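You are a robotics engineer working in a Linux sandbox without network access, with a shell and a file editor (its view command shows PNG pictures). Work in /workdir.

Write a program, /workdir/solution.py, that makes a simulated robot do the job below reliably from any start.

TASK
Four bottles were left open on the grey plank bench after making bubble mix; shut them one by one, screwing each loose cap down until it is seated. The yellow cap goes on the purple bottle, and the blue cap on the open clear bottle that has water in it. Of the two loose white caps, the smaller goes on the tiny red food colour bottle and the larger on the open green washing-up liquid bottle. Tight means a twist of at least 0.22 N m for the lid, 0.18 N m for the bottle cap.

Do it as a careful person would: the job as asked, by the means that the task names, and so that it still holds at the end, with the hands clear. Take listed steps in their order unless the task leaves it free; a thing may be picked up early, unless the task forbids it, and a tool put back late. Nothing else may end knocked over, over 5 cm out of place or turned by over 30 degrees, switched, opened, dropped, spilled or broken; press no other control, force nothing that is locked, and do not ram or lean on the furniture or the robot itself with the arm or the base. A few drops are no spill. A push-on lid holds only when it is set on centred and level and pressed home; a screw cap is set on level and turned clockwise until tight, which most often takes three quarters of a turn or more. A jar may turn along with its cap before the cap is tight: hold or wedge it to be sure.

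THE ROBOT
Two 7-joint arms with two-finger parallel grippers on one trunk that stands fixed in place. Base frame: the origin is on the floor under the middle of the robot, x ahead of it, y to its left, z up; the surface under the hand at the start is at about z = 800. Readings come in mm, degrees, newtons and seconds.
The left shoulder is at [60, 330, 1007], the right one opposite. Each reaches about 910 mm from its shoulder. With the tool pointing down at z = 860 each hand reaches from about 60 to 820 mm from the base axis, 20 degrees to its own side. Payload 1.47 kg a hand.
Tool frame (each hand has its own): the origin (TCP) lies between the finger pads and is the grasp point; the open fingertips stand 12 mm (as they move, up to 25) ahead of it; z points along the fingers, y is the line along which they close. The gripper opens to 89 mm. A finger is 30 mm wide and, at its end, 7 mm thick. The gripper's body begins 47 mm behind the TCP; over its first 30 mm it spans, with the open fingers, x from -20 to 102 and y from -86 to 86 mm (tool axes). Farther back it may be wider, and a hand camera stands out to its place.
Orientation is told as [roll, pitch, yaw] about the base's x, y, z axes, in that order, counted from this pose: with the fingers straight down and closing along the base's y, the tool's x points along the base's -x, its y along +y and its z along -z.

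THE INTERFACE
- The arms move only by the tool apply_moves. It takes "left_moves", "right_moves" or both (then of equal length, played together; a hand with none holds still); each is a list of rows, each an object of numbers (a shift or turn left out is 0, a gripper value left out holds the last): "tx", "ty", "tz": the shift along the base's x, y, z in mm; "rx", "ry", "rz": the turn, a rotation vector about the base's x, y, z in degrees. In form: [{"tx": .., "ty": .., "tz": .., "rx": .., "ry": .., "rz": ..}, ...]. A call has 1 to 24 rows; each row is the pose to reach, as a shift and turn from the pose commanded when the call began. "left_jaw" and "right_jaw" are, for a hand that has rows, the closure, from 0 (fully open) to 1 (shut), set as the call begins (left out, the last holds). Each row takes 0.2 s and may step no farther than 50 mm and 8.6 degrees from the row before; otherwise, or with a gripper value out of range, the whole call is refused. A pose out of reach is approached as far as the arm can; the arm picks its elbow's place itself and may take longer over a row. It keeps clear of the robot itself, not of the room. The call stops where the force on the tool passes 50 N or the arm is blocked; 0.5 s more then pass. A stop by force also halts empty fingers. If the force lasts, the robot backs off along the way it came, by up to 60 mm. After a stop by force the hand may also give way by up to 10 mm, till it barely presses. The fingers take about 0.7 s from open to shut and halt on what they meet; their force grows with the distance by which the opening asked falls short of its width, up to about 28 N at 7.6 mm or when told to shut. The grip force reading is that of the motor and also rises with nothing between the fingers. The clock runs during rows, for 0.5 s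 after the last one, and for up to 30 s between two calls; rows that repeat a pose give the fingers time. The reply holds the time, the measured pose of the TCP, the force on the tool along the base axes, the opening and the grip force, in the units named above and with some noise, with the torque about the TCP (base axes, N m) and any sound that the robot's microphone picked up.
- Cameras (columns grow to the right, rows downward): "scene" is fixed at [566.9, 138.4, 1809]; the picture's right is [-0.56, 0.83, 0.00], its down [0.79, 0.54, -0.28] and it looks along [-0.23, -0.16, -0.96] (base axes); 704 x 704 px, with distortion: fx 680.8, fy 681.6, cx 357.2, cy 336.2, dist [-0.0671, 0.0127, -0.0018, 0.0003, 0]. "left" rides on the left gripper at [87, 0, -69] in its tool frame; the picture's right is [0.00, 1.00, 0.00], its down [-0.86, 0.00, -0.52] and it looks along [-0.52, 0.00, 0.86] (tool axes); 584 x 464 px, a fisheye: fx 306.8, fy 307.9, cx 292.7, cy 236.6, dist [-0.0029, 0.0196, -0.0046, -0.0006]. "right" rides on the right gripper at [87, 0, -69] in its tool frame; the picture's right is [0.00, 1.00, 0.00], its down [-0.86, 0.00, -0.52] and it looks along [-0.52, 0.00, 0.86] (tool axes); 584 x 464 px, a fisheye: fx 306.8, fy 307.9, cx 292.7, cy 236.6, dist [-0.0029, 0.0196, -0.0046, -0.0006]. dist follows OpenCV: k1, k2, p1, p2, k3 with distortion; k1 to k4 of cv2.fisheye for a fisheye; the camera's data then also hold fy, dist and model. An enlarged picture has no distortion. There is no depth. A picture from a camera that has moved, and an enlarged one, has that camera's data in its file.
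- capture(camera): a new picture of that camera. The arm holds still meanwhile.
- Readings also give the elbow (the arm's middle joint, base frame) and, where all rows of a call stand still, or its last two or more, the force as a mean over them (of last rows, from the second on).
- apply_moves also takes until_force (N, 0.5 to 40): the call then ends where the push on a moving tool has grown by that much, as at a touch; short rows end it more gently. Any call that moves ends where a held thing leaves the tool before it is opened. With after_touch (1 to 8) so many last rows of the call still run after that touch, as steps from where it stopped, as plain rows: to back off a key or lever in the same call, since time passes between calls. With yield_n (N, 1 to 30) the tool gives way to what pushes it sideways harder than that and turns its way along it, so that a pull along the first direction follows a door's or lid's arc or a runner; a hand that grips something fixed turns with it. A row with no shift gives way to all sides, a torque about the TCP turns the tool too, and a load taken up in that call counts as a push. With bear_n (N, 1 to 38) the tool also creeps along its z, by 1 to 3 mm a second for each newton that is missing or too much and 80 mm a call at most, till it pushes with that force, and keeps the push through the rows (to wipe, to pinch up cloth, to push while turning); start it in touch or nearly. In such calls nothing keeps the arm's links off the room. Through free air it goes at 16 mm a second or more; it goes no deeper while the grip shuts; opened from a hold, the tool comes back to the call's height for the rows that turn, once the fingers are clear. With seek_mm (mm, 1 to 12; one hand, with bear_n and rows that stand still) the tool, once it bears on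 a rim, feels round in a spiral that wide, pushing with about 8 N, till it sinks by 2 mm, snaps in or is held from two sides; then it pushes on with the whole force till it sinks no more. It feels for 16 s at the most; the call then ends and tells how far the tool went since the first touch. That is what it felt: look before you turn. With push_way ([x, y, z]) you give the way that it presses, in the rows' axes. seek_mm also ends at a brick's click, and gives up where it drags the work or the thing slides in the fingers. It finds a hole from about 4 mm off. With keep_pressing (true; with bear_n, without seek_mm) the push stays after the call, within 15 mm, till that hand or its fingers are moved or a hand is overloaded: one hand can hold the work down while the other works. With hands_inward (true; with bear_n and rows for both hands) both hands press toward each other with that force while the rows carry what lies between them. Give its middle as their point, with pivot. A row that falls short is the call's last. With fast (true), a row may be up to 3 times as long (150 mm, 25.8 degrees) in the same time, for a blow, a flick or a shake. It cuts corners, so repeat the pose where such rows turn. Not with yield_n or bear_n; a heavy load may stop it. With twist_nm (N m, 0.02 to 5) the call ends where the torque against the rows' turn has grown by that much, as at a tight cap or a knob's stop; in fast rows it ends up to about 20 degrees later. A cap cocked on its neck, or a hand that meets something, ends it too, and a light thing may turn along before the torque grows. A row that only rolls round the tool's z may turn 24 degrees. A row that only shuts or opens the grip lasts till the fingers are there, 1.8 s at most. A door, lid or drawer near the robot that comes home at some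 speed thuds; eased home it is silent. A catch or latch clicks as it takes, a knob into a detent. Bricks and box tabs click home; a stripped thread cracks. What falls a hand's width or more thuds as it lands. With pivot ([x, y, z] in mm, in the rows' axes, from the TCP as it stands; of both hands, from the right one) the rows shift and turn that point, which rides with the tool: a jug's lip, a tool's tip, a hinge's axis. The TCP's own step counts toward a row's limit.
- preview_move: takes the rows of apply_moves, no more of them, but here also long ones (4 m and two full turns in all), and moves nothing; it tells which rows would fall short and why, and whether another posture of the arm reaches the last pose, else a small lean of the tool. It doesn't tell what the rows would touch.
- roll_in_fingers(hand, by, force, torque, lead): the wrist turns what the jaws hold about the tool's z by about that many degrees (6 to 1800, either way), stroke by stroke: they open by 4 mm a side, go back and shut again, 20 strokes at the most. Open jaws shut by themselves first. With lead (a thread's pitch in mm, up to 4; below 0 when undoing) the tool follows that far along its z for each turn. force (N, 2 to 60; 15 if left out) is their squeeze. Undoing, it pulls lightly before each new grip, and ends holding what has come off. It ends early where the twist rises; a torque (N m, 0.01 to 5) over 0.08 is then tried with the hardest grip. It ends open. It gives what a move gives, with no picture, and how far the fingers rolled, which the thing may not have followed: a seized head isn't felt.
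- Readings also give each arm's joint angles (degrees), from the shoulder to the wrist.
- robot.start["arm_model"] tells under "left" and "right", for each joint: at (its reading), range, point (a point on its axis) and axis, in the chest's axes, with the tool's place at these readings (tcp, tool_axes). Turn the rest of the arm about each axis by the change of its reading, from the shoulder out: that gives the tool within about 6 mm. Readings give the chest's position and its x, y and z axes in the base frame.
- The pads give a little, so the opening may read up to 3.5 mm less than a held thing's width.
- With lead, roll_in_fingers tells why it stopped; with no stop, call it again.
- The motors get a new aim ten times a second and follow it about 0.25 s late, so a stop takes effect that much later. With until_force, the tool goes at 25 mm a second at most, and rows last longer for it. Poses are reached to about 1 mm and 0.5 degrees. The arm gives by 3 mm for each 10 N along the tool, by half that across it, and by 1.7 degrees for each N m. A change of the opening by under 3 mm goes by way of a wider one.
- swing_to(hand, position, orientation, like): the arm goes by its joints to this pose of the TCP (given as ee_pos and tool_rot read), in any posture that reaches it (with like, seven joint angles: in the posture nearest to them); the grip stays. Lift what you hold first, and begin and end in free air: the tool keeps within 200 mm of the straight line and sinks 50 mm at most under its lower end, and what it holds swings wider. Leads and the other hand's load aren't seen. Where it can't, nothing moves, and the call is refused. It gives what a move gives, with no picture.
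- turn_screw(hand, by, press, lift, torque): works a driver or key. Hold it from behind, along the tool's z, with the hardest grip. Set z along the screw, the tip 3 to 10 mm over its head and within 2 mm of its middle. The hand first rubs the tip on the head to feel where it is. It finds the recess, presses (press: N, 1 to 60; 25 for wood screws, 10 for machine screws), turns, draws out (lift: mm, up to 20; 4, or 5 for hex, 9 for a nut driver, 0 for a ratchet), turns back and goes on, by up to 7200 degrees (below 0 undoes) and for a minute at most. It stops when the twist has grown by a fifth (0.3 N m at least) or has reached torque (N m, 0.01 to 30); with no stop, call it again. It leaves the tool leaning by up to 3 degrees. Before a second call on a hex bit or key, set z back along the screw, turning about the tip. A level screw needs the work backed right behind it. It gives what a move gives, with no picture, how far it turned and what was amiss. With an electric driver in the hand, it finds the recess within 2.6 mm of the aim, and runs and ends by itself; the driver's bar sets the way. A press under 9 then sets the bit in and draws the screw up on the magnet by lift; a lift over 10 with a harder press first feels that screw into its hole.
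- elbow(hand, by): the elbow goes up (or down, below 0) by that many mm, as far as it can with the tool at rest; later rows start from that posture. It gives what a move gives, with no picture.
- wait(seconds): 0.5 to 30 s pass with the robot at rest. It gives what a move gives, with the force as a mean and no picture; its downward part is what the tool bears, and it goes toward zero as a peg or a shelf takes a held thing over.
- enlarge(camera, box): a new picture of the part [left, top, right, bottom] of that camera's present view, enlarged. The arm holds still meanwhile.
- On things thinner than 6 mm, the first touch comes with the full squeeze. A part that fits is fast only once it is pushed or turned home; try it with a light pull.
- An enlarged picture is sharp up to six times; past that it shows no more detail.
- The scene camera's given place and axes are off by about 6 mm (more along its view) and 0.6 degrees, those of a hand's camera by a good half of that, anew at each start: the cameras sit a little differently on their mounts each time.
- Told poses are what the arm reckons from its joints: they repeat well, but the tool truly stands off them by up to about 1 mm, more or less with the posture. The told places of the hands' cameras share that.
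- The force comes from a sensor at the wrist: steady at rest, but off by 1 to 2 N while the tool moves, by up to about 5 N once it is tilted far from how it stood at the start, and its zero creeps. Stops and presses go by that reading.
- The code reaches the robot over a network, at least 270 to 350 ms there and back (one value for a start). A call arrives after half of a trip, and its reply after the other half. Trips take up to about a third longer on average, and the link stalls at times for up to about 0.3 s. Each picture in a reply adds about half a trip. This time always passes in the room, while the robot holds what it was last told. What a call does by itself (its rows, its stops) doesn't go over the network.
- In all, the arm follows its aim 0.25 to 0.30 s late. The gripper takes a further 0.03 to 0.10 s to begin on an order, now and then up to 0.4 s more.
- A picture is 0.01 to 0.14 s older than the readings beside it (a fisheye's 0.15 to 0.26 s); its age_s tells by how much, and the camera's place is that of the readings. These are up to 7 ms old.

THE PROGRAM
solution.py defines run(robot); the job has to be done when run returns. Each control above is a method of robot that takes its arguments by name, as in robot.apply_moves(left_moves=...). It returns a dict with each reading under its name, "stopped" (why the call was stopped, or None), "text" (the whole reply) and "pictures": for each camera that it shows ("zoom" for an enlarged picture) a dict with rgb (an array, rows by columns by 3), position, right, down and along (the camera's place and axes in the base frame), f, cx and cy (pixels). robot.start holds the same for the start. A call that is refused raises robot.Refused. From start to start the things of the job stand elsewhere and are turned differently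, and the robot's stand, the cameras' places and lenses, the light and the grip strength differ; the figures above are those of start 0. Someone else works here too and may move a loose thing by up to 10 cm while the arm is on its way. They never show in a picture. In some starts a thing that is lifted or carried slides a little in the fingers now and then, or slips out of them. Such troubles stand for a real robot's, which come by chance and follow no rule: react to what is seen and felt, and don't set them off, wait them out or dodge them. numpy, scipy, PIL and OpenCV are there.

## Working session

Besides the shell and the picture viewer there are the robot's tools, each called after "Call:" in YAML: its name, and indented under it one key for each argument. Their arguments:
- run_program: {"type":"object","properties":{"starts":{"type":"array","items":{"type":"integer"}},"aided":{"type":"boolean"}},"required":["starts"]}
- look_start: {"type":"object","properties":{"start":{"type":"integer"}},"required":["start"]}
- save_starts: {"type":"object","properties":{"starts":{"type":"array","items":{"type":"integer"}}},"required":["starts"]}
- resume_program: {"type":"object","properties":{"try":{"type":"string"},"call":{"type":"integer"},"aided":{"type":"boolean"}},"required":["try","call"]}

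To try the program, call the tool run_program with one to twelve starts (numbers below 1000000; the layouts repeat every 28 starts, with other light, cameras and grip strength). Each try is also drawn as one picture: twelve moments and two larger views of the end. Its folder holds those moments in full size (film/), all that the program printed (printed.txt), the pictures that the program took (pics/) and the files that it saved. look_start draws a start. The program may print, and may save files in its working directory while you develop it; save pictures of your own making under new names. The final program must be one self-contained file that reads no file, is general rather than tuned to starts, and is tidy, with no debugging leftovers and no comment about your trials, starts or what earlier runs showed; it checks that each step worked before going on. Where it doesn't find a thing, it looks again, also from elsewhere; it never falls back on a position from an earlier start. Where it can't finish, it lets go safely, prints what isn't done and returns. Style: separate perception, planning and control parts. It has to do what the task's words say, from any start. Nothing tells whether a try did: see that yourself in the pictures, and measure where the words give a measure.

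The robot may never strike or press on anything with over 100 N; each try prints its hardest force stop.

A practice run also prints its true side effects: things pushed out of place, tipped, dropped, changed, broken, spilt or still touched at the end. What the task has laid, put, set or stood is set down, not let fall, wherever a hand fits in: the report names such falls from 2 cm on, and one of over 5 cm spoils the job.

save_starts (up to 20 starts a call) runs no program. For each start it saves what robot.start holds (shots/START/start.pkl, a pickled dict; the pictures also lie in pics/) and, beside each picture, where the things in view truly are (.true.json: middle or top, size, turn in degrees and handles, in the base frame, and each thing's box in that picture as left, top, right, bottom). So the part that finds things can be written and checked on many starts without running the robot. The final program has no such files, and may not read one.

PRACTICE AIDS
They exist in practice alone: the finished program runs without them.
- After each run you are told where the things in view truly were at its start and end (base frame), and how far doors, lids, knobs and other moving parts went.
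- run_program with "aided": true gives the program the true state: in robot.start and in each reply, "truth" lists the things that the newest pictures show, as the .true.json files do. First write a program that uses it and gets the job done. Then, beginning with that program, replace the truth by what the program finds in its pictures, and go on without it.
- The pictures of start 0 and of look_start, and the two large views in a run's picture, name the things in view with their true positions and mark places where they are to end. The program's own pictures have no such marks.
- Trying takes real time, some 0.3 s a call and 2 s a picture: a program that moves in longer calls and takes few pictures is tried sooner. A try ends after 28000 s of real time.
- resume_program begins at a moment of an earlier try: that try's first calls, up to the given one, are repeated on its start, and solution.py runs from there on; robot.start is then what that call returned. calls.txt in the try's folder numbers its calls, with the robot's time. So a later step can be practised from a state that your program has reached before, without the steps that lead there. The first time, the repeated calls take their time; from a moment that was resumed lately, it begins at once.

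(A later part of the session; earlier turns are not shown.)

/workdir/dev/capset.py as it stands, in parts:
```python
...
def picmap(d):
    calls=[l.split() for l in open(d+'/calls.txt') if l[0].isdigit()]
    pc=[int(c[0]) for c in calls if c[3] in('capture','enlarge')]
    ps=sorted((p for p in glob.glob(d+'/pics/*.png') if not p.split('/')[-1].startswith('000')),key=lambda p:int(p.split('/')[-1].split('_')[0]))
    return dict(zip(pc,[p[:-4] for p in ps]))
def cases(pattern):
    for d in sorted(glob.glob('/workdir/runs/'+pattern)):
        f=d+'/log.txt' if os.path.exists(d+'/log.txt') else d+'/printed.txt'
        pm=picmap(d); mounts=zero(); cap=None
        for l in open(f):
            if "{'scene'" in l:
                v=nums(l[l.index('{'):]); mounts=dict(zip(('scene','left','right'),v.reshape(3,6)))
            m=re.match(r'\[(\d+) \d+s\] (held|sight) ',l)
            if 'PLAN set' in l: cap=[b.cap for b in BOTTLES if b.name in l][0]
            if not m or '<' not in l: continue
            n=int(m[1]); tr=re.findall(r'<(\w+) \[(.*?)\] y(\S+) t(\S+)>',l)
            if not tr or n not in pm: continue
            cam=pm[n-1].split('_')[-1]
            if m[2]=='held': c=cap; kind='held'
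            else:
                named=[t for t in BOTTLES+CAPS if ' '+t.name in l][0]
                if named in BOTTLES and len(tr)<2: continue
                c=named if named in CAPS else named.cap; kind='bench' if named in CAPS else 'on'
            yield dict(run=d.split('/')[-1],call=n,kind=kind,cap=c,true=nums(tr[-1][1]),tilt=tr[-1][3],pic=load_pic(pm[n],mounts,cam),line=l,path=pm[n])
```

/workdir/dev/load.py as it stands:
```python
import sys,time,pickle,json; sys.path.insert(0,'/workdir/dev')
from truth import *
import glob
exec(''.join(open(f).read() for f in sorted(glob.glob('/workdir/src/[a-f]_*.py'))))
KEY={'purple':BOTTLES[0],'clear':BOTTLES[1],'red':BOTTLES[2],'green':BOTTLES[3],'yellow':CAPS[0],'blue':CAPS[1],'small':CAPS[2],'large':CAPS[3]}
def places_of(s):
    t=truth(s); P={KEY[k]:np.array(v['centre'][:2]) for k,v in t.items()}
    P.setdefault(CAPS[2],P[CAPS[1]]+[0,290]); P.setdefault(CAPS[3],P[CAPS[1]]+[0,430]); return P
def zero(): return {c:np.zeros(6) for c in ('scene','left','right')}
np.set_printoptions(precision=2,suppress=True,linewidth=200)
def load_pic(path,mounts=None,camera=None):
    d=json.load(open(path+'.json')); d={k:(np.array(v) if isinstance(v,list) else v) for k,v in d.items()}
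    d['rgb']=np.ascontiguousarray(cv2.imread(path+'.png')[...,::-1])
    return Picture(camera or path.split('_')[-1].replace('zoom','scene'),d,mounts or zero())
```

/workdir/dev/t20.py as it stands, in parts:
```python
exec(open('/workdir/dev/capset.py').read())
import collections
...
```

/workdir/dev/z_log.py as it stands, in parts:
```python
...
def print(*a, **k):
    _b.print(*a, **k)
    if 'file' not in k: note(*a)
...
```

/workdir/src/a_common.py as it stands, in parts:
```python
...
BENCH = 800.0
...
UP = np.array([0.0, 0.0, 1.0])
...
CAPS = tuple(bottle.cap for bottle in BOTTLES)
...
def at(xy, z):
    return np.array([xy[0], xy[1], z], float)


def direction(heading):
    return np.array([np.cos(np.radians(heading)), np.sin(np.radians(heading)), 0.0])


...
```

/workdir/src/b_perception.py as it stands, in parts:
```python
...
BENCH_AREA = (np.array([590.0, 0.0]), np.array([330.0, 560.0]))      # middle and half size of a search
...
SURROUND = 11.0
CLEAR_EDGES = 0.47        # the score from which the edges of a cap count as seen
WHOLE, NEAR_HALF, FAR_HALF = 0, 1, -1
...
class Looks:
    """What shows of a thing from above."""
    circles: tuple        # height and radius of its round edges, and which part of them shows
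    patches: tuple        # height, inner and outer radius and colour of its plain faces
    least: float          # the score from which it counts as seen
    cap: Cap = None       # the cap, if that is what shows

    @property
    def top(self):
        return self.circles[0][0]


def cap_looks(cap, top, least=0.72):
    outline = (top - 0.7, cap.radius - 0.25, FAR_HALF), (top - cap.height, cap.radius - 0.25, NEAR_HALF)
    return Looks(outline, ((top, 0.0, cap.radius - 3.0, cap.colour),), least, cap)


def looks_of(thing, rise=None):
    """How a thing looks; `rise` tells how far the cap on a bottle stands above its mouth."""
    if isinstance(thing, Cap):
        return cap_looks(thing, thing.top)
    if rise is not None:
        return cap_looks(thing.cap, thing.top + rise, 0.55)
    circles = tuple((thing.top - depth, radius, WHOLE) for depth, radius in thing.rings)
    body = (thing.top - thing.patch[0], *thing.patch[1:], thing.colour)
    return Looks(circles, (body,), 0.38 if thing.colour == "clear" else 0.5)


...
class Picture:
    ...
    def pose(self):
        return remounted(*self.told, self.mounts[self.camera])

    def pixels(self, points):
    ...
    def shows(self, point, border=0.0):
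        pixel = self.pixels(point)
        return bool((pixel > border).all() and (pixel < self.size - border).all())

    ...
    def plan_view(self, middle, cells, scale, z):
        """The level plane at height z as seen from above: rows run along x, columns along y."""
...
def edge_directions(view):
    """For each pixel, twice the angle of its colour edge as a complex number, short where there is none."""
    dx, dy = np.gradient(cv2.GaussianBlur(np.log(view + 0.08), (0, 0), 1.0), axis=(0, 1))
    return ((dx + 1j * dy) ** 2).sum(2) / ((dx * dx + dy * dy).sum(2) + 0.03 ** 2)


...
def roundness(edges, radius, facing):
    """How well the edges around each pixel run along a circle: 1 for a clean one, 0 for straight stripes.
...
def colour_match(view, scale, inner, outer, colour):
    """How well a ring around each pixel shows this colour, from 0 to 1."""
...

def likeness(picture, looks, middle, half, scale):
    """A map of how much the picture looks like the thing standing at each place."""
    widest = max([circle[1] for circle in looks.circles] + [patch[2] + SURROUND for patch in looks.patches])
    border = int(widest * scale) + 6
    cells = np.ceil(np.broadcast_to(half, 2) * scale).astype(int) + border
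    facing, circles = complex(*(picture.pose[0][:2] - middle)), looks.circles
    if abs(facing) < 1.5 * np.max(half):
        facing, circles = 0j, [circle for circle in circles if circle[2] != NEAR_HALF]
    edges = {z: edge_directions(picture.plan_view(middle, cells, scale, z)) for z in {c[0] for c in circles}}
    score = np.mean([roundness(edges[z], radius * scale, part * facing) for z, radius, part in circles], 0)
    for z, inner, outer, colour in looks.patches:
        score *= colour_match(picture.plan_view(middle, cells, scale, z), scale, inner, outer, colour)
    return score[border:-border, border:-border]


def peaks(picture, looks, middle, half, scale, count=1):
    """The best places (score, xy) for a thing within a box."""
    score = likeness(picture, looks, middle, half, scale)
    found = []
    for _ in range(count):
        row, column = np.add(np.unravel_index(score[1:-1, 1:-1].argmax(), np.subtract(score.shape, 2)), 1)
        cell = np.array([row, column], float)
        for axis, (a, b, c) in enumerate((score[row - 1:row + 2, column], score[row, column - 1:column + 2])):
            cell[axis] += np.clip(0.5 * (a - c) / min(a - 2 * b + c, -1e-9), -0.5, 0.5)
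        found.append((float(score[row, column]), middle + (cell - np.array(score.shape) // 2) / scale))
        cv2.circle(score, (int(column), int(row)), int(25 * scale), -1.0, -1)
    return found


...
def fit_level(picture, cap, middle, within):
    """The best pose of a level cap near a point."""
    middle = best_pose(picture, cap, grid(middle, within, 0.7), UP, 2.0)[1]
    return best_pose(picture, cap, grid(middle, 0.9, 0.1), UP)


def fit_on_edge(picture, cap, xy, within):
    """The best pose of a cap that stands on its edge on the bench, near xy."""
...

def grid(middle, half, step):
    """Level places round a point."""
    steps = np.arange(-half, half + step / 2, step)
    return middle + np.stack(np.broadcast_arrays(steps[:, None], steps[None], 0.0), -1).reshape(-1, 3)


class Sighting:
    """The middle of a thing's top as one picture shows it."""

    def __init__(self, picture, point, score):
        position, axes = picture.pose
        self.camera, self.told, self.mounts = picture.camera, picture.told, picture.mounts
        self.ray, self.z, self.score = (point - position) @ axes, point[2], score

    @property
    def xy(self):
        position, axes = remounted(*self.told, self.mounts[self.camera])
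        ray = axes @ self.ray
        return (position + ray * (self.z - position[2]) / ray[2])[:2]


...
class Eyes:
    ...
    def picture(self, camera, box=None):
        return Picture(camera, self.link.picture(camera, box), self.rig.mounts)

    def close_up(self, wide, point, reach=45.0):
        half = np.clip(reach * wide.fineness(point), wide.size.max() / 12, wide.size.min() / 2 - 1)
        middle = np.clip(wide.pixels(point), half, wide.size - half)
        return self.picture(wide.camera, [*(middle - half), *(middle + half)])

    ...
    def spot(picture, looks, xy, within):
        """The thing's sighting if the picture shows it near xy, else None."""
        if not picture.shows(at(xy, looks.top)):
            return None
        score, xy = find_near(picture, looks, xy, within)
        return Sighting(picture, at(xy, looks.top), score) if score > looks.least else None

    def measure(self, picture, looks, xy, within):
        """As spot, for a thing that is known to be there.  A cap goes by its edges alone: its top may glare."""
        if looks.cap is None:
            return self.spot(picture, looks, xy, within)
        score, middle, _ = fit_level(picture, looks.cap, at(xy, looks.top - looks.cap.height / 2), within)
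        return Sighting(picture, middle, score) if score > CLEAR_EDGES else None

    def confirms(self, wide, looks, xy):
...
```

```bash
cd /workdir && for s in 3 18 24 6; do grep -E "\] (turn|regrip|level|sight)" runs/022_start$s/log.txt | grep -B4 -A0 -E "\] level" | grep -v "^--" | awk '/ turn /{print; f=1; next} f&&/sight/{print; f=0}' | cut -c1-230; done | head -70
```

```text
[91 138s] turn 257 0.25 True 14.9 [-0.2 -0.4 -0.4] -0.09 <yel [ 594. -276.  929.] y-35.0 t0> <pur [ 594. -276.  867.] y-21.0 t0>
[92 139s] turn 259 0.28 True 14.9 [-0.1 -0.5 0. ] -0.1 <yel [ 594. -276.  929.] y-37.0 t0> <pur [ 594. -276.  867.] y-21.0 t0>
[93 141s] turn 261 0.31 True 14.9 [-0.5 -0.6 -0.1] -0.13 <yel [ 594. -276.  929.] y-39.0 t0> <pur [ 594. -276.  867.] y-21.0 t0>
[97 144s] sight purple bottle (([ 593.8, -276.4]), 0.82) [ 593. -276.4] <pur [ 594. -276.  867.] y-20.0 t0> <yel [ 594. -276.  929.] y-38.0 t0>
[180 275s] turn 346 0.22 True 16.8 [ 0.1 -0.3 0. ] -0.06 <blu [602. -40. 979.] y-70.0 t0> <cle [603. -41. 892.] y32.0 t0>
[181 276s] turn 348 0.25 True 16.8 [ 0.4 -0.3 0. ] -0.12 <blu [602. -40. 979.] y-72.0 t0> <cle [603. -40. 892.] y32.0 t0>
[182 278s] turn 350 0.26 True 16.8 [ 0.2 -0.5 -0.1] -0.1 <blu [602. -40. 979.] y-74.0 t1> <cle [603. -41. 892.] y32.0 t0>
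[186 280s] sight clear bottle (([601.9, -39.4]), 0.84) [602.7 -39.9] <cle [603. -41. 892.] y32.0 t0> <blu [603. -40. 979.] y-73.0 t0>
[281 428s] turn 256 0.24 True 16.1 [ 0.2 -0.1 0.3] -0.24 <whi [659. 202. 869.] y30.0 t0> <red [659. 202. 837.] y152.0 t0>
[282 429s] turn 258 0.28 True 16.1 [-0.1 0.2 0.2] -0.32 <whi [659. 202. 869.] y28.0 t0> <red [659. 202. 837.] y152.0 t0>
[283 430s] turn 260 0.3 True 16.1 [0.1 0.2 0.2] -0.27 <whi [659. 202. 869.] y26.0 t0> <red [659. 202. 837.] y152.0 t0>
[287 433s] sight red bottle (([658.5, 202. ]), 0.72) [658.3 202.8] <red [659. 202. 837.] y152.0 t0> <whi [659. 202. 869.] y27.0 t0>
[379 577s] turn 262 0.26 True 16.7 [-0.2 0.4 -0.2] -0.26 <whi [500. 111. 959.] y-7.0 t0> <gre [500. 111. 882.] y133.0 t0>
[380 579s] turn 264 0.28 True 16.7 [-0.3 0.4 0. ] -0.32 <whi [500. 111. 959.] y-9.0 t0> <gre [500. 111. 882.] y133.0 t0>
[381 580s] turn 266 0.3 True 16.7 [-0.2 0.6 0.1] -0.35 <whi [500. 111. 959.] y-11.0 t0> <gre [500. 111. 882.] y133.0 t0>
[385 583s] sight green bottle (([500.3, 110.9]), 0.69) [499.5 111.3] <gre [500. 111. 882.] y134.0 t0> <whi [500. 111. 959.] y-10.0 t0>
[102 146s] turn 262 0.29 True 17.0 [-0.1 -0.3 0.2] -0.33 <yel [ 427. -175.  929.] y-17.0 t0> <pur [ 427. -175.  866.] y171.0 t0>
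[103 148s] turn 264 0.27 True 17.0 [-0.3 -0.6 0. ] -0.28 <yel [ 427. -175.  929.] y-19.0 t0> <pur [ 427. -175.  867.] y170.0 t0>
[104 149s] turn 266 0.33 True 17.0 [-0.2 -0.2 0.5] -0.35 <yel [ 427. -175.  929.] y-21.0 t0> <pur [ 427. -175.  867.] y170.0 t0>
[108 151s] sight purple bottle (([ 427.6, -176.2]), 0.79) [ 427.1 -175.3] <pur [ 427. -176.  867.] y171.0 t0> <yel [ 427. -176.  929.] y-20.0 t0>
[189 273s] turn 354 0.24 True 17.0 [-0.2 -0.1 -0.3] -0.23 <blu [ 508. -116.  979.] y-70.0 t0> <cle [ 508. -116.  892.] y80.0 t0>
[190 274s] turn 356 0.25 True 16.9 [-0.2 -0.2 -0.4] -0.29 <blu [ 508. -116.  979.] y-72.0 t0> <cle [ 508. -116.  892.] y80.0 t0>
[191 275s] turn 358 0.26 True 16.8 [-0.4 -0.1 0.1] -0.26 <blu [ 507. -116.  979.] y-73.0 t0> <cle [ 507. -116.  892.] y80.0 t0>
[195 278s] sight clear bottle (([ 507.6, -114.7]), 0.78) [ 507.8 -115.5] <cle [ 507. -116.  892.] y80.0 t0> <blu [ 507. -116.  979.] y-72.0 t0>
[271 384s] turn 257 0.25 True 15.3 [-0.4 0.2 0.2] -0.28 <whi [522.  85. 869.] y24.0 t0> <red [522.  85. 837.] y-103.0 t0>
[272 385s] turn 259 0.27 True 15.3 [-0.3 0.1 0.2] -0.31 <whi [522.  85. 869.] y22.0 t0> <red [522.  85. 837.] y-103.0 t0>
[273 386s] turn 261 0.31 True 15.3 [-0.5 0.2 0.6] -0.36 <whi [522.  85. 869.] y20.0 t0> <red [522.  85. 837.] y-103.0 t0>
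[277 388s] sight red bottle (([521.7, 85. ]), 0.7) [521.7 85.2] <red [522.  85. 837.] y-103.0 t0> <whi [522.  85. 869.] y21.0 t0>
[370 527s] turn 262 0.27 True 16.5 [-0.4 0.1 -0.3] -0.37 <whi [616. -50. 959.] y-23.0 t0> <gre [616. -50. 882.] y110.0 t0>
[371 529s] turn 264 0.29 True 16.5 [-0.3 0.1 -0.2] -0.37 <whi [616. -50. 959.] y-25.0 t0> <gre [616. -50. 882.] y110.0 t0>
[372 530s] turn 266 0.32 True 16.5 [-0.4 0.1 -0.3] -0.45 <whi [616. -50. 959.] y-27.0 t0> <gre [616. -50. 882.] y110.0 t0>
[376 532s] sight green bottle (([616.1, -50.4]), 0.66) [616.3 -50.4] <gre [616. -50. 882.] y111.0 t0> <whi [616. -50. 959.] y-26.0 t0>
[114 166s] turn 260 0.29 True 17.0 [ 0.2 -0.5 0.2] -0.38 <yel [ 670. -288.  929.] y-10.0 t0> <pur [ 670. -288.  867.] y-111.0 t0>
[115 167s] turn 262 0.25 True 17.0 [ 0.7 -0.9 0.1] -0.37 <yel [ 670. -288.  929.] y-11.0 t0> <pur [ 670. -288.  867.] y-112.0 t0>
[116 168s] turn 264 0.33 True 16.9 [ 0.4 -0.8 0.1] -0.43 <yel [ 670. -288.  929.] y-13.0 t0> <pur [ 670. -288.  867.] y-112.0 t0>
[120 171s] sight purple bottle (([ 670.1, -287.6]), 0.79) [ 671. -288.] <pur [ 671. -288.  867.] y-112.0 t0> <yel [ 671. -288.  929.] y-13.0 t0>
[297 412s] turn 359 0.25 True 17.3 [-0.6 -0.4 0.2] -0.32 <blu [ 637. -138.  979.] y-52.0 t1> <cle [ 636. -138.  892.] y-179.0 t0>
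[298 414s] turn 361 0.25 True 17.3 [-0.8 -0.4 0.3] -0.34 <blu [ 637. -138.  979.] y-54.0 t1> <cle [ 636. -138.  892.] y-179.0 t0>
[299 415s] turn 363 0.28 True 17.3 [-0.7 -0.5 0.4] -0.36 <blu [ 637. -138.  979.] y-56.0 t1> <cle [ 636. -138.  892.] y-179.0 t0>
[303 417s] sight clear bottle (([ 635.7, -135.8]), 0.78) [ 636.7 -138.6] <cle [ 636. -138.  892.] y-179.0 t0> <blu [ 636. -138.  979.] y-55.0 t0>
[395 548s] turn 257 0.24 True 17.2 [0.6 0.3 0.4] -0.27 <whi [666. 255. 869.] y42.0 t0> <red [666. 255. 837.] y152.0 t0>
[396 550s] turn 259 0.27 True 17.2 [0.4 0.1 0.4] -0.29 <whi [666. 255. 869.] y41.0 t0> <red [666. 255. 837.] y152.0 t0>
[397 551s] turn 261 0.3 True 17.2 [0.2 0.1 0.4] -0.3 <whi [666. 255. 869.] y39.0 t0> <red [666. 255. 837.] y152.0 t0>
[401 554s] sight red bottle (([665.8, 254.8]), 0.81) [665.7 254.8] <red [666. 255. 837.] y152.0 t0> <whi [666. 255. 869.] y40.0 t0>
[510 713s] turn 264 0.29 True 16.7 [0.2 0. 0.1] -0.37 <whi [618.  76. 959.] y-25.0 t0> <gre [618.  76. 881.] y-165.0 t0>
[511 714s] turn 266 0.28 True 16.6 [ 0.2 -0.2 0.3] -0.37 <whi [618.  76. 959.] y-27.0 t0> <gre [618.  76. 882.] y-165.0 t0>
[512 715s] turn 268 0.31 True 16.6 [0.1 0. 0.2] -0.37 <whi [619.  76. 959.] y-29.0 t0> <gre [618.  76. 882.] y-165.0 t0>
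[516 718s] sight green bottle (([617.6, 75.3]), 0.73) [617.9 75.2] <gre [618.  76. 882.] y-165.0 t0> <whi [618.  75. 959.] y-28.0 t0>
[110 163s] turn 257 0.24 True 17.0 [ 0.2 -0.2 0.2] -0.37 <yel [ 673. -267.  929.] y-12.0 t1> <pur [ 673. -266.  867.] y-74.0 t1>
[111 165s] turn 259 0.28 True 16.9 [ 0. -0.2 0. ] -0.39 <yel [ 673. -267.  929.] y-14.0 t1> <pur [ 673. -266.  867.] y-74.0 t1>
[112 166s] turn 261 0.31 True 16.9 [-0.1 0.  0. ] -0.4 <yel [ 673. -267.  929.] y-16.0 t1> <pur [ 673. -266.  867.] y-74.0 t1>
[116 169s] sight purple bottle (([ 673.3, -267.2]), 0.63) [ 673. -268.2] <pur [ 672. -266.  867.] y-74.0 t1> <yel [ 673. -267.  929.] y-15.0 t1>
[193 292s] turn 354 0.21 True 17.8 [ 0. -0.5 0.1] -0.29 <blu [636. -69. 979.] y-66.0 t1> <cle [635. -69. 892.] y94.0 t0>
[194 293s] turn 356 0.25 True 17.7 [-0.1 -0.4 0. ] -0.32 <blu [635. -69. 979.] y-68.0 t0> <cle [635. -69. 892.] y94.0 t0>
[195 294s] turn 358 0.29 True 17.6 [ 0.1 -0.4 0.1] -0.36 <blu [635. -69. 979.] y-70.0 t0> <cle [635. -69. 892.] y94.0 t0>
[199 297s] sight clear bottle (([636.4, -69.2]), 0.7) [635.9 -68.9] <cle [635. -69. 892.] y94.0 t0> <blu [635. -69. 979.] y-69.0 t0>
[297 442s] turn 256 0.22 True 16.9 [ 0. -0.2 0.1] -0.18 <whi [668. 224. 869.] y42.0 t0> <red [668. 224. 837.] y71.0 t0>
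[298 443s] turn 258 0.27 True 16.9 [-0.1 -0.1 0.2] -0.19 <whi [668. 224. 869.] y40.0 t0> <red [668. 224. 837.] y71.0 t0>
[299 444s] turn 260 0.3 True 16.9 [-0.1 -0.2 0.2] -0.23 <whi [668. 224. 869.] y38.0 t0> <red [668. 224. 837.] y70.0 t0>
[303 447s] sight red bottle (([668.2, 224.5]), 0.76) [667.7 224.6] <red [668. 224. 837.] y71.0 t0> <whi [668. 224. 869.] y39.0 t0>
```

```bash
cd /workdir && python - <<'EOF'
p='src/b_perception.py'; s=open(p).read()
s=s.replace('''    cap: Cap = None       # the cap, if that is what shows
''','''    cap: Cap = None       # the cap, if that is what shows
    on_edge: bool = False
''')
a=s.index('def likeness('); b=s.index('def peaks(')
s=s[:a]+'''def likeness(picture, looks, middle, half, scale):
    """A map of how much the picture looks like the thing standing at each place."""
    widest = max([circle[1] for circle in looks.circles] + [patch[2] + SURROUND for patch in looks.patches])
    border = int(widest * scale) + 6
    cells = np.ceil(np.broadcast_to(half, 2) * scale).astype(int) + border
    facing, circles = complex(*(picture.pose[0][:2] - middle)), looks.circles
    if abs(facing) < 1.5 * np.max(half):
        facing, circles = 0j, [circle for circle in circles if circle[2] != NEAR_HALF]
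    z, inner, outer, colour = looks.patch
    view = picture.plan_view(middle, cells, scale, z)
    score = colour_match(view, scale, inner, outer, colour)
    if circles:
        edges = {z: edge_directions(picture.plan_view(middle, cells, scale, z)) for z in {c[0] for c in circles}}
        score *= np.mean([roundness(edges[z], radius * scale, part * facing) for z, radius, part in circles], 0)
    else:
        alone = 1.0 - colour_match(view, scale, outer + 7.0, outer + SURROUND, colour)
        score = cv2.GaussianBlur(score * alone, (0, 0), 3.0 * scale)
    return score[border:-border, border:-border]


'''.replace("[patch[2] + SURROUND for patch in looks.patches]","[looks.patch[2] + SURROUND]")+s[b:]
s=s.replace('''    patches: tuple        # height, inner and outer radius and colour of its plain faces''','''    patch: tuple          # height, inner and outer radius and colour of a plain face''')
s=s.replace("Looks(outline, ((top, 0.0, cap.radius - 3.0, cap.colour),), least, cap)","Looks(outline, (top, 0.0, cap.radius - 3.0, cap.colour), least, cap)")
s=s.replace("Looks(circles, (body,),","Looks(circles, body,")
s=s.replace('''def grid(''','''def is_hollow(picture, cap, middle):
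    """Whether a level cap shows its inside: then its rim is brighter than what lies just within."""
    ring = np.array([direction(heading) for heading in range(0, 360, 12)])
    radii = cap.radius - np.array([0.4, 0.7, 1.0, 1.3, 2.8, 3.2, 3.6])
    column, row = np.moveaxis(picture.pixels(middle + cap.height / 2 * UP + radii[:, None, None] * ring), -1, 0)
    tone = np.log(map_coordinates(picture.data["rgb"].mean(2), [row, column], order=1) + 20.0)
    return np.median(tone[:4].max(0) - tone[4:].mean(0)) > 0.14


def grid(''')
s=s.replace('''    """The middle of a thing's top as one picture shows it."""

    def __init__(self, picture, point, score):''','''    """A point on a thing's axis as one picture shows it, and which way the thing's top faces."""

    def __init__(self, picture, score, point, facing=UP):''')
s=s.replace("self.ray, self.z, self.score = (point - position) @ axes, point[2], score","self.ray, self.z, self.score, self.facing = (point - position) @ axes, point[2], score, facing")
s=s.replace("Sighting(picture, at(xy, looks.top), score)","Sighting(picture, score, at(xy, looks.top))")
s=s.replace('''        score, middle, _ = fit_level(picture, looks.cap, at(xy, looks.top - looks.cap.height / 2), within)
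        return Sighting(picture, middle, score) if score > CLEAR_EDGES else None
''','''        if looks.on_edge:
            fit = fit_on_edge(picture, looks.cap, xy, within)
        else:
            fit = fit_level(picture, looks.cap, at(xy, looks.top - looks.cap.height / 2), within)
        return Sighting(picture, *fit) if fit[0] > CLEAR_EDGES else None
''')
s+='''
    def search_cap(self, wide, cap, middle, half, taken):
        """Find a cap on the bench, whichever way up it lies, but not at a place that is taken."""
        upright = looks_of(cap)
        for looks, count in ((upright, 3), (replace(upright, circles=()), 6)):
            for score, xy in peaks(wide, looks, middle, half, 1.0, count):
                if score < 0.4 or not wide.shows(at(xy, cap.top)) or any(np.linalg.norm(xy - t) < 22.0 for t in taken):
                    continue
                close = self.close_up(wide, at(xy, cap.top))
                fits = fit_level(close, cap, at(xy, BENCH + cap.height / 2), 10.0), fit_on_edge(close, cap, xy, 10.0)
                score, centre, facing = max(fits, key=lambda fit: fit[0])
                if score > 0.75:
                    return Sighting(close, score, centre, -UP if facing[2] and is_hollow(close, cap, centre) else facing)
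        return None
'''
open(p,'w').write(s)
EOF
cat > dev/t21.py <<'EOF'
exec(open('/workdir/dev/capset.py').read())
import collections
# rank of the true place among the candidates of the wide picture, and scores of the wrong white cap
for c in cases('023_*'):
    if c['kind']!='bench': continue
    t=c['true']; tilt=float(c['tilt']); state='up' if tilt<30 else 'down' if tilt>150 else 'edge'
    d=np.linalg.norm(c['pic'].pose[0]-t); view='scene' if d>800 else 'high' if d>250 else 'low'
    if view=='low': continue
    pm=picmap('/workdir/runs/'+c['run']); wide=load_pic(pm[c['call']-1],c['pic'].mounts); cap=c['cap']
    area=BENCH_AREA if view=='scene' else (t[:2]+[30,-40],np.array([190.,230.]))
    out=[]
    for looks,count in ((looks_of(cap),3),(replace(looks_of(cap),circles=()),8)):
        pk=peaks(wide,looks,*area,1.0,count); e=[np.linalg.norm(xy-t[:2]) for _,xy in pk]; i=int(np.argmin(e))
        out.append(f"rank {i} score {pk[i][0]:.2f} err {e[i]:.0f} n>.4 {sum(s>.4 for s,_ in pk)}" if e[i]<15 else f"--- n>.4 {sum(s>.4 for s,_ in pk)}")
    s,m,_=fit_level(c['pic'],cap,at(t,808),10)
    wrong=''
    if cap.colour=='white':
        o=CAPS[5-CAPS.index(cap)]; wrong=np.array([fit_level(c['pic'],o,at(t,808),10)[0],fit_on_edge(c['pic'],o,t[:2],10)[0]])
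    print(c['run'][4:],cap.name[:3],state,view,' | '.join(out),is_hollow(c['pic'],cap,m) if state!='edge' else '',wrong)
EOF
OMP_NUM_THREADS=1 python dev/t21.py
```

```text
start10 yel edge high rank 0 score 0.27 err 10 n>.4 0 | rank 0 score 0.92 err 2 n>.4 1  
start10 yel edge scene rank 0 score 0.29 err 13 n>.4 0 | rank 0 score 0.90 err 0 n>.4 1  
start10 yel down high rank 0 score 0.92 err 2 n>.4 1 | rank 0 score 0.84 err 1 n>.4 1 True 
start10 yel down scene rank 0 score 0.93 err 2 n>.4 1 | rank 0 score 0.78 err 2 n>.4 1 True 
start10 yel up high rank 0 score 0.94 err 2 n>.4 1 | rank 0 score 0.85 err 1 n>.4 1 False 
start10 yel up scene rank 0 score 0.95 err 1 n>.4 1 | rank 0 score 0.78 err 1 n>.4 1 False 
start10 blu edge high rank 0 score 0.29 err 8 n>.4 0 | rank 0 score 0.94 err 2 n>.4 1  
start10 blu edge scene rank 2 score 0.30 err 5 n>.4 1 | rank 0 score 0.93 err 1 n>.4 3  
start10 blu down high rank 0 score 0.81 err 2 n>.4 1 | rank 0 score 0.87 err 1 n>.4 1 True 
start10 blu down scene rank 0 score 0.89 err 2 n>.4 2 | rank 0 score 0.80 err 2 n>.4 3 True 
start10 blu up high rank 0 score 0.95 err 1 n>.4 1 | rank 0 score 0.86 err 1 n>.4 1 False 
start10 blu up scene rank 0 score 0.94 err 2 n>.4 2 | rank 0 score 0.79 err 2 n>.4 3 False 
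start10 sma edge high rank 0 score 0.60 err 0 n>.4 3 | rank 1 score 0.99 err 1 n>.4 8  [0.41 0.66]
start10 sma edge scene rank 0 score 0.66 err 1 n>.4 3 | rank 2 score 0.99 err 1 n>.4 8  [0.36 0.57]
start10 sma down high rank 0 score 0.89 err 1 n>.4 3 | rank 4 score 0.96 err 1 n>.4 8 True [0.44 0.49]
start10 sma down scene rank 0 score 0.89 err 1 n>.4 3 | --- n>.4 8 True [0.41 0.45]
start10 sma up high rank 0 score 0.97 err 0 n>.4 3 | rank 1 score 1.00 err 1 n>.4 8 False [0.4  0.36]
start10 sma up scene rank 0 score 0.97 err 1 n>.4 3 | rank 1 score 1.00 err 1 n>.4 8 False [0.42 0.35]
start10 lar edge high rank 1 score 0.37 err 6 n>.4 1 | rank 1 score 1.00 err 3 n>.4 8  [0.32 0.79]
start10 lar edge scene --- n>.4 3 | rank 2 score 1.00 err 1 n>.4 8  [0.34 0.83]
start10 lar down high rank 0 score 0.92 err 1 n>.4 2 | rank 1 score 0.99 err 1 n>.4 8 True [0.61 0.38]
start10 lar down scene rank 0 score 0.92 err 1 n>.4 3 | rank 2 score 1.00 err 2 n>.4 8 True [0.47 0.4 ]
start10 lar up high rank 0 score 0.99 err 1 n>.4 2 | rank 0 score 1.00 err 1 n>.4 8 False [0.39 0.35]
start10 lar up scene rank 0 score 0.98 err 1 n>.4 3 | rank 0 score 1.00 err 2 n>.4 8 False [0.36 0.38]
start14 yel edge high rank 0 score 0.23 err 11 n>.4 0 | rank 0 score 0.88 err 3 n>.4 1  
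start14 yel edge scene rank 0 score 0.37 err 5 n>.4 0 | rank 0 score 0.90 err 1 n>.4 3  
start14 yel down high rank 0 score 0.92 err 2 n>.4 1 | rank 0 score 0.73 err 2 n>.4 1 True 
start14 yel down scene rank 0 score 0.94 err 2 n>.4 1 | rank 0 score 0.77 err 2 n>.4 3 True 
start14 yel up high rank 0 score 0.96 err 2 n>.4 1 | rank 0 score 0.75 err 2 n>.4 1 False 
start14 yel up scene rank 0 score 0.96 err 1 n>.4 1 | rank 0 score 0.76 err 2 n>.4 3 False 
start14 blu edge high rank 0 score 0.28 err 8 n>.4 0 | rank 0 score 0.94 err 3 n>.4 1  
start14 blu edge scene --- n>.4 0 | rank 0 score 0.93 err 3 n>.4 2  
start14 blu down high rank 0 score 0.75 err 4 n>.4 1 | rank 0 score 0.87 err 3 n>.4 1 True 
start14 blu down scene rank 0 score 0.87 err 3 n>.4 1 | rank 0 score 0.83 err 3 n>.4 2 True 
start14 blu up high rank 0 score 0.95 err 2 n>.4 1 | rank 0 score 0.84 err 2 n>.4 1 False 
start14 blu up scene rank 0 score 0.94 err 2 n>.4 1 | rank 0 score 0.84 err 1 n>.4 2 False 
start14 sma edge high rank 0 score 0.64 err 3 n>.4 3 | rank 1 score 0.99 err 2 n>.4 8  [0.35 0.67]
start14 sma edge scene --- n>.4 3 | rank 2 score 0.99 err 2 n>.4 8  [0.33 0.65]
start14 sma down high rank 0 score 0.88 err 2 n>.4 3 | rank 2 score 0.98 err 1 n>.4 8 True [0.37 0.4 ]
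start14 sma down scene rank 0 score 0.88 err 2 n>.4 3 | rank 5 score 0.98 err 1 n>.4 8 True [0.38 0.37]
start14 sma up high rank 0 score 0.97 err 2 n>.4 3 | rank 1 score 1.00 err 2 n>.4 8 False [0.41 0.34]
start14 sma up scene rank 0 score 0.96 err 1 n>.4 3 | rank 1 score 1.00 err 1 n>.4 8 False [0.41 0.4 ]
start14 lar edge high --- n>.4 3 | rank 1 score 1.00 err 2 n>.4 8  [0.34 0.79]
start14 lar edge scene --- n>.4 3 | rank 2 score 1.00 err 4 n>.4 8  [0.26 0.66]
start14 lar down high rank 0 score 0.91 err 1 n>.4 3 | rank 1 score 1.00 err 3 n>.4 8 True [0.62 0.41]
start14 lar down scene rank 0 score 0.92 err 2 n>.4 3 | rank 3 score 1.00 err 4 n>.4 8 True [0.59 0.39]
start14 lar up high rank 0 score 0.98 err 1 n>.4 3 | rank 0 score 1.00 err 2 n>.4 8 False [0.38 0.35]
start14 lar up scene rank 0 score 0.97 err 2 n>.4 3 | rank 0 score 1.00 err 4 n>.4 8 False [0.35 0.38]
start4 yel edge high rank 0 score 0.34 err 6 n>.4 0 | rank 0 score 0.91 err 2 n>.4 1  
start4 yel edge scene rank 0 score 0.33 err 6 n>.4 0 | rank 0 score 0.93 err 2 n>.4 1  
start4 yel down high rank 0 score 0.93 err 1 n>.4 1 | rank 0 score 0.82 err 1 n>.4 1 True 
start4 yel down scene rank 0 score 0.92 err 2 n>.4 1 | rank 0 score 0.85 err 2 n>.4 1 True 
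start4 yel up high rank 0 score 0.96 err 1 n>.4 1 | rank 0 score 0.82 err 1 n>.4 1 False 
start4 yel up scene rank 0 score 0.97 err 2 n>.4 1 | rank 0 score 0.84 err 2 n>.4 1 False 
start4 blu edge high rank 0 score 0.28 err 9 n>.4 0 | rank 0 score 0.94 err 1 n>.4 1  
start4 blu edge scene rank 1 score 0.30 err 4 n>.4 0 | rank 0 score 0.96 err 3 n>.4 3  
start4 blu down high rank 0 score 0.84 err 1 n>.4 1 | rank 0 score 0.91 err 1 n>.4 1 True 
start4 blu down scene rank 0 score 0.84 err 1 n>.4 1 | rank 0 score 0.91 err 2 n>.4 3 True 
start4 sma edge high rank 0 score 0.49 err 3 n>.4 2 | rank 2 score 0.99 err 0 n>.4 8  [0.33 0.63]
start4 sma edge scene rank 0 score 0.49 err 4 n>.4 3 | rank 1 score 0.99 err 2 n>.4 8  [0.34 0.6 ]
start4 sma down high rank 0 score 0.89 err 0 n>.4 2 | rank 2 score 0.98 err 1 n>.4 8 True [0.43 0.45]
start4 sma down scene rank 0 score 0.93 err 1 n>.4 3 | rank 1 score 0.99 err 2 n>.4 8 True [0.45 0.4 ]
start4 sma up high rank 0 score 0.97 err 0 n>.4 2 | rank 1 score 1.00 err 1 n>.4 8 False [0.47 0.32]
start4 sma up scene rank 0 score 0.97 err 2 n>.4 3 | rank 1 score 1.00 err 2 n>.4 8 False [0.45 0.38]
start4 lar edge high --- n>.4 3 | rank 1 score 1.00 err 2 n>.4 8  [0.38 0.89]
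start4 lar edge scene rank 1 score 0.35 err 4 n>.4 1 | rank 1 score 1.00 err 1 n>.4 8  [0.32 0.72]
start4 lar down high rank 0 score 0.93 err 0 n>.4 3 | rank 1 score 1.00 err 2 n>.4 8 True [0.59 0.41]
start4 lar down scene rank 0 score 0.92 err 2 n>.4 2 | rank 1 score 1.00 err 3 n>.4 8 True [0.65 0.41]
start4 lar up high rank 0 score 0.98 err 1 n>.4 3 | rank 0 score 1.00 err 2 n>.4 8 False [0.42 0.37]
start4 lar up scene rank 0 score 0.98 err 2 n>.4 2 | rank 0 score 1.00 err 2 n>.4 8 False [0.41 0.37]
start8 yel edge high rank 0 score 0.28 err 7 n>.4 0 | rank 0 score 0.89 err 1 n>.4 1  
start8 yel edge scene rank 0 score 0.26 err 7 n>.4 0 | rank 0 score 0.93 err 1 n>.4 1  
start8 yel down high rank 0 score 0.91 err 1 n>.4 1 | rank 0 score 0.77 err 1 n>.4 1 True 
start8 yel down scene rank 0 score 0.93 err 2 n>.4 1 | rank 0 score 0.82 err 2 n>.4 1 True 
start8 yel up high rank 0 score 0.96 err 1 n>.4 1 | rank 0 score 0.77 err 1 n>.4 1 False 
start8 yel up scene rank 0 score 0.95 err 2 n>.4 1 | rank 0 score 0.83 err 3 n>.4 1 False 
start8 blu edge high rank 0 score 0.37 err 6 n>.4 0 | rank 0 score 0.93 err 0 n>.4 1  
start8 blu edge scene rank 0 score 0.31 err 5 n>.4 0 | rank 0 score 0.94 err 0 n>.4 1  
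start8 blu down high rank 0 score 0.82 err 1 n>.4 1 | rank 0 score 0.88 err 1 n>.4 1 True 
start8 blu down scene rank 0 score 0.90 err 2 n>.4 1 | rank 0 score 0.87 err 2 n>.4 1 True 
start8 blu up high rank 0 score 0.95 err 0 n>.4 1 | rank 0 score 0.85 err 1 n>.4 1 False 
start8 blu up scene rank 0 score 0.95 err 1 n>.4 1 | rank 0 score 0.86 err 2 n>.4 1 False 
start8 sma edge high rank 0 score 0.56 err 3 n>.4 3 | rank 1 score 0.99 err 1 n>.4 8  [0.3  0.67]
start8 sma edge scene rank 0 score 0.52 err 2 n>.4 3 | rank 4 score 0.99 err 2 n>.4 8  [0.25 0.62]
start8 sma down high rank 0 score 0.89 err 1 n>.4 3 | rank 1 score 0.97 err 0 n>.4 8 True [0.45 0.42]
start8 sma down scene rank 0 score 0.90 err 2 n>.4 3 | --- n>.4 8 True [0.4  0.43]
start8 sma up high rank 0 score 0.96 err 1 n>.4 3 | rank 1 score 1.00 err 1 n>.4 8 False [0.48 0.32]
start8 sma up scene rank 0 score 0.95 err 2 n>.4 3 | rank 3 score 1.00 err 3 n>.4 8 False [0.4  0.36]
start8 lar edge high rank 2 score 0.35 err 5 n>.4 2 | rank 1 score 1.00 err 1 n>.4 8  [0.29 0.76]
start8 lar edge scene --- n>.4 2 | rank 4 score 1.00 err 3 n>.4 8  [0.34 0.71]
start8 lar down high rank 0 score 0.91 err 1 n>.4 3 | rank 1 score 1.00 err 1 n>.4 8 True [0.55 0.38]
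start8 lar down scene rank 0 score 0.93 err 2 n>.4 3 | rank 4 score 1.00 err 4 n>.4 8 True [0.57 0.4 ]
start8 lar up high rank 0 score 0.98 err 1 n>.4 2 | rank 0 score 1.00 err 2 n>.4 8 False [0.39 0.35]
start8 lar up scene rank 0 score 0.96 err 2 n>.4 3 | rank 2 score 1.00 err 4 n>.4 8 False [0.35 0.31]
```

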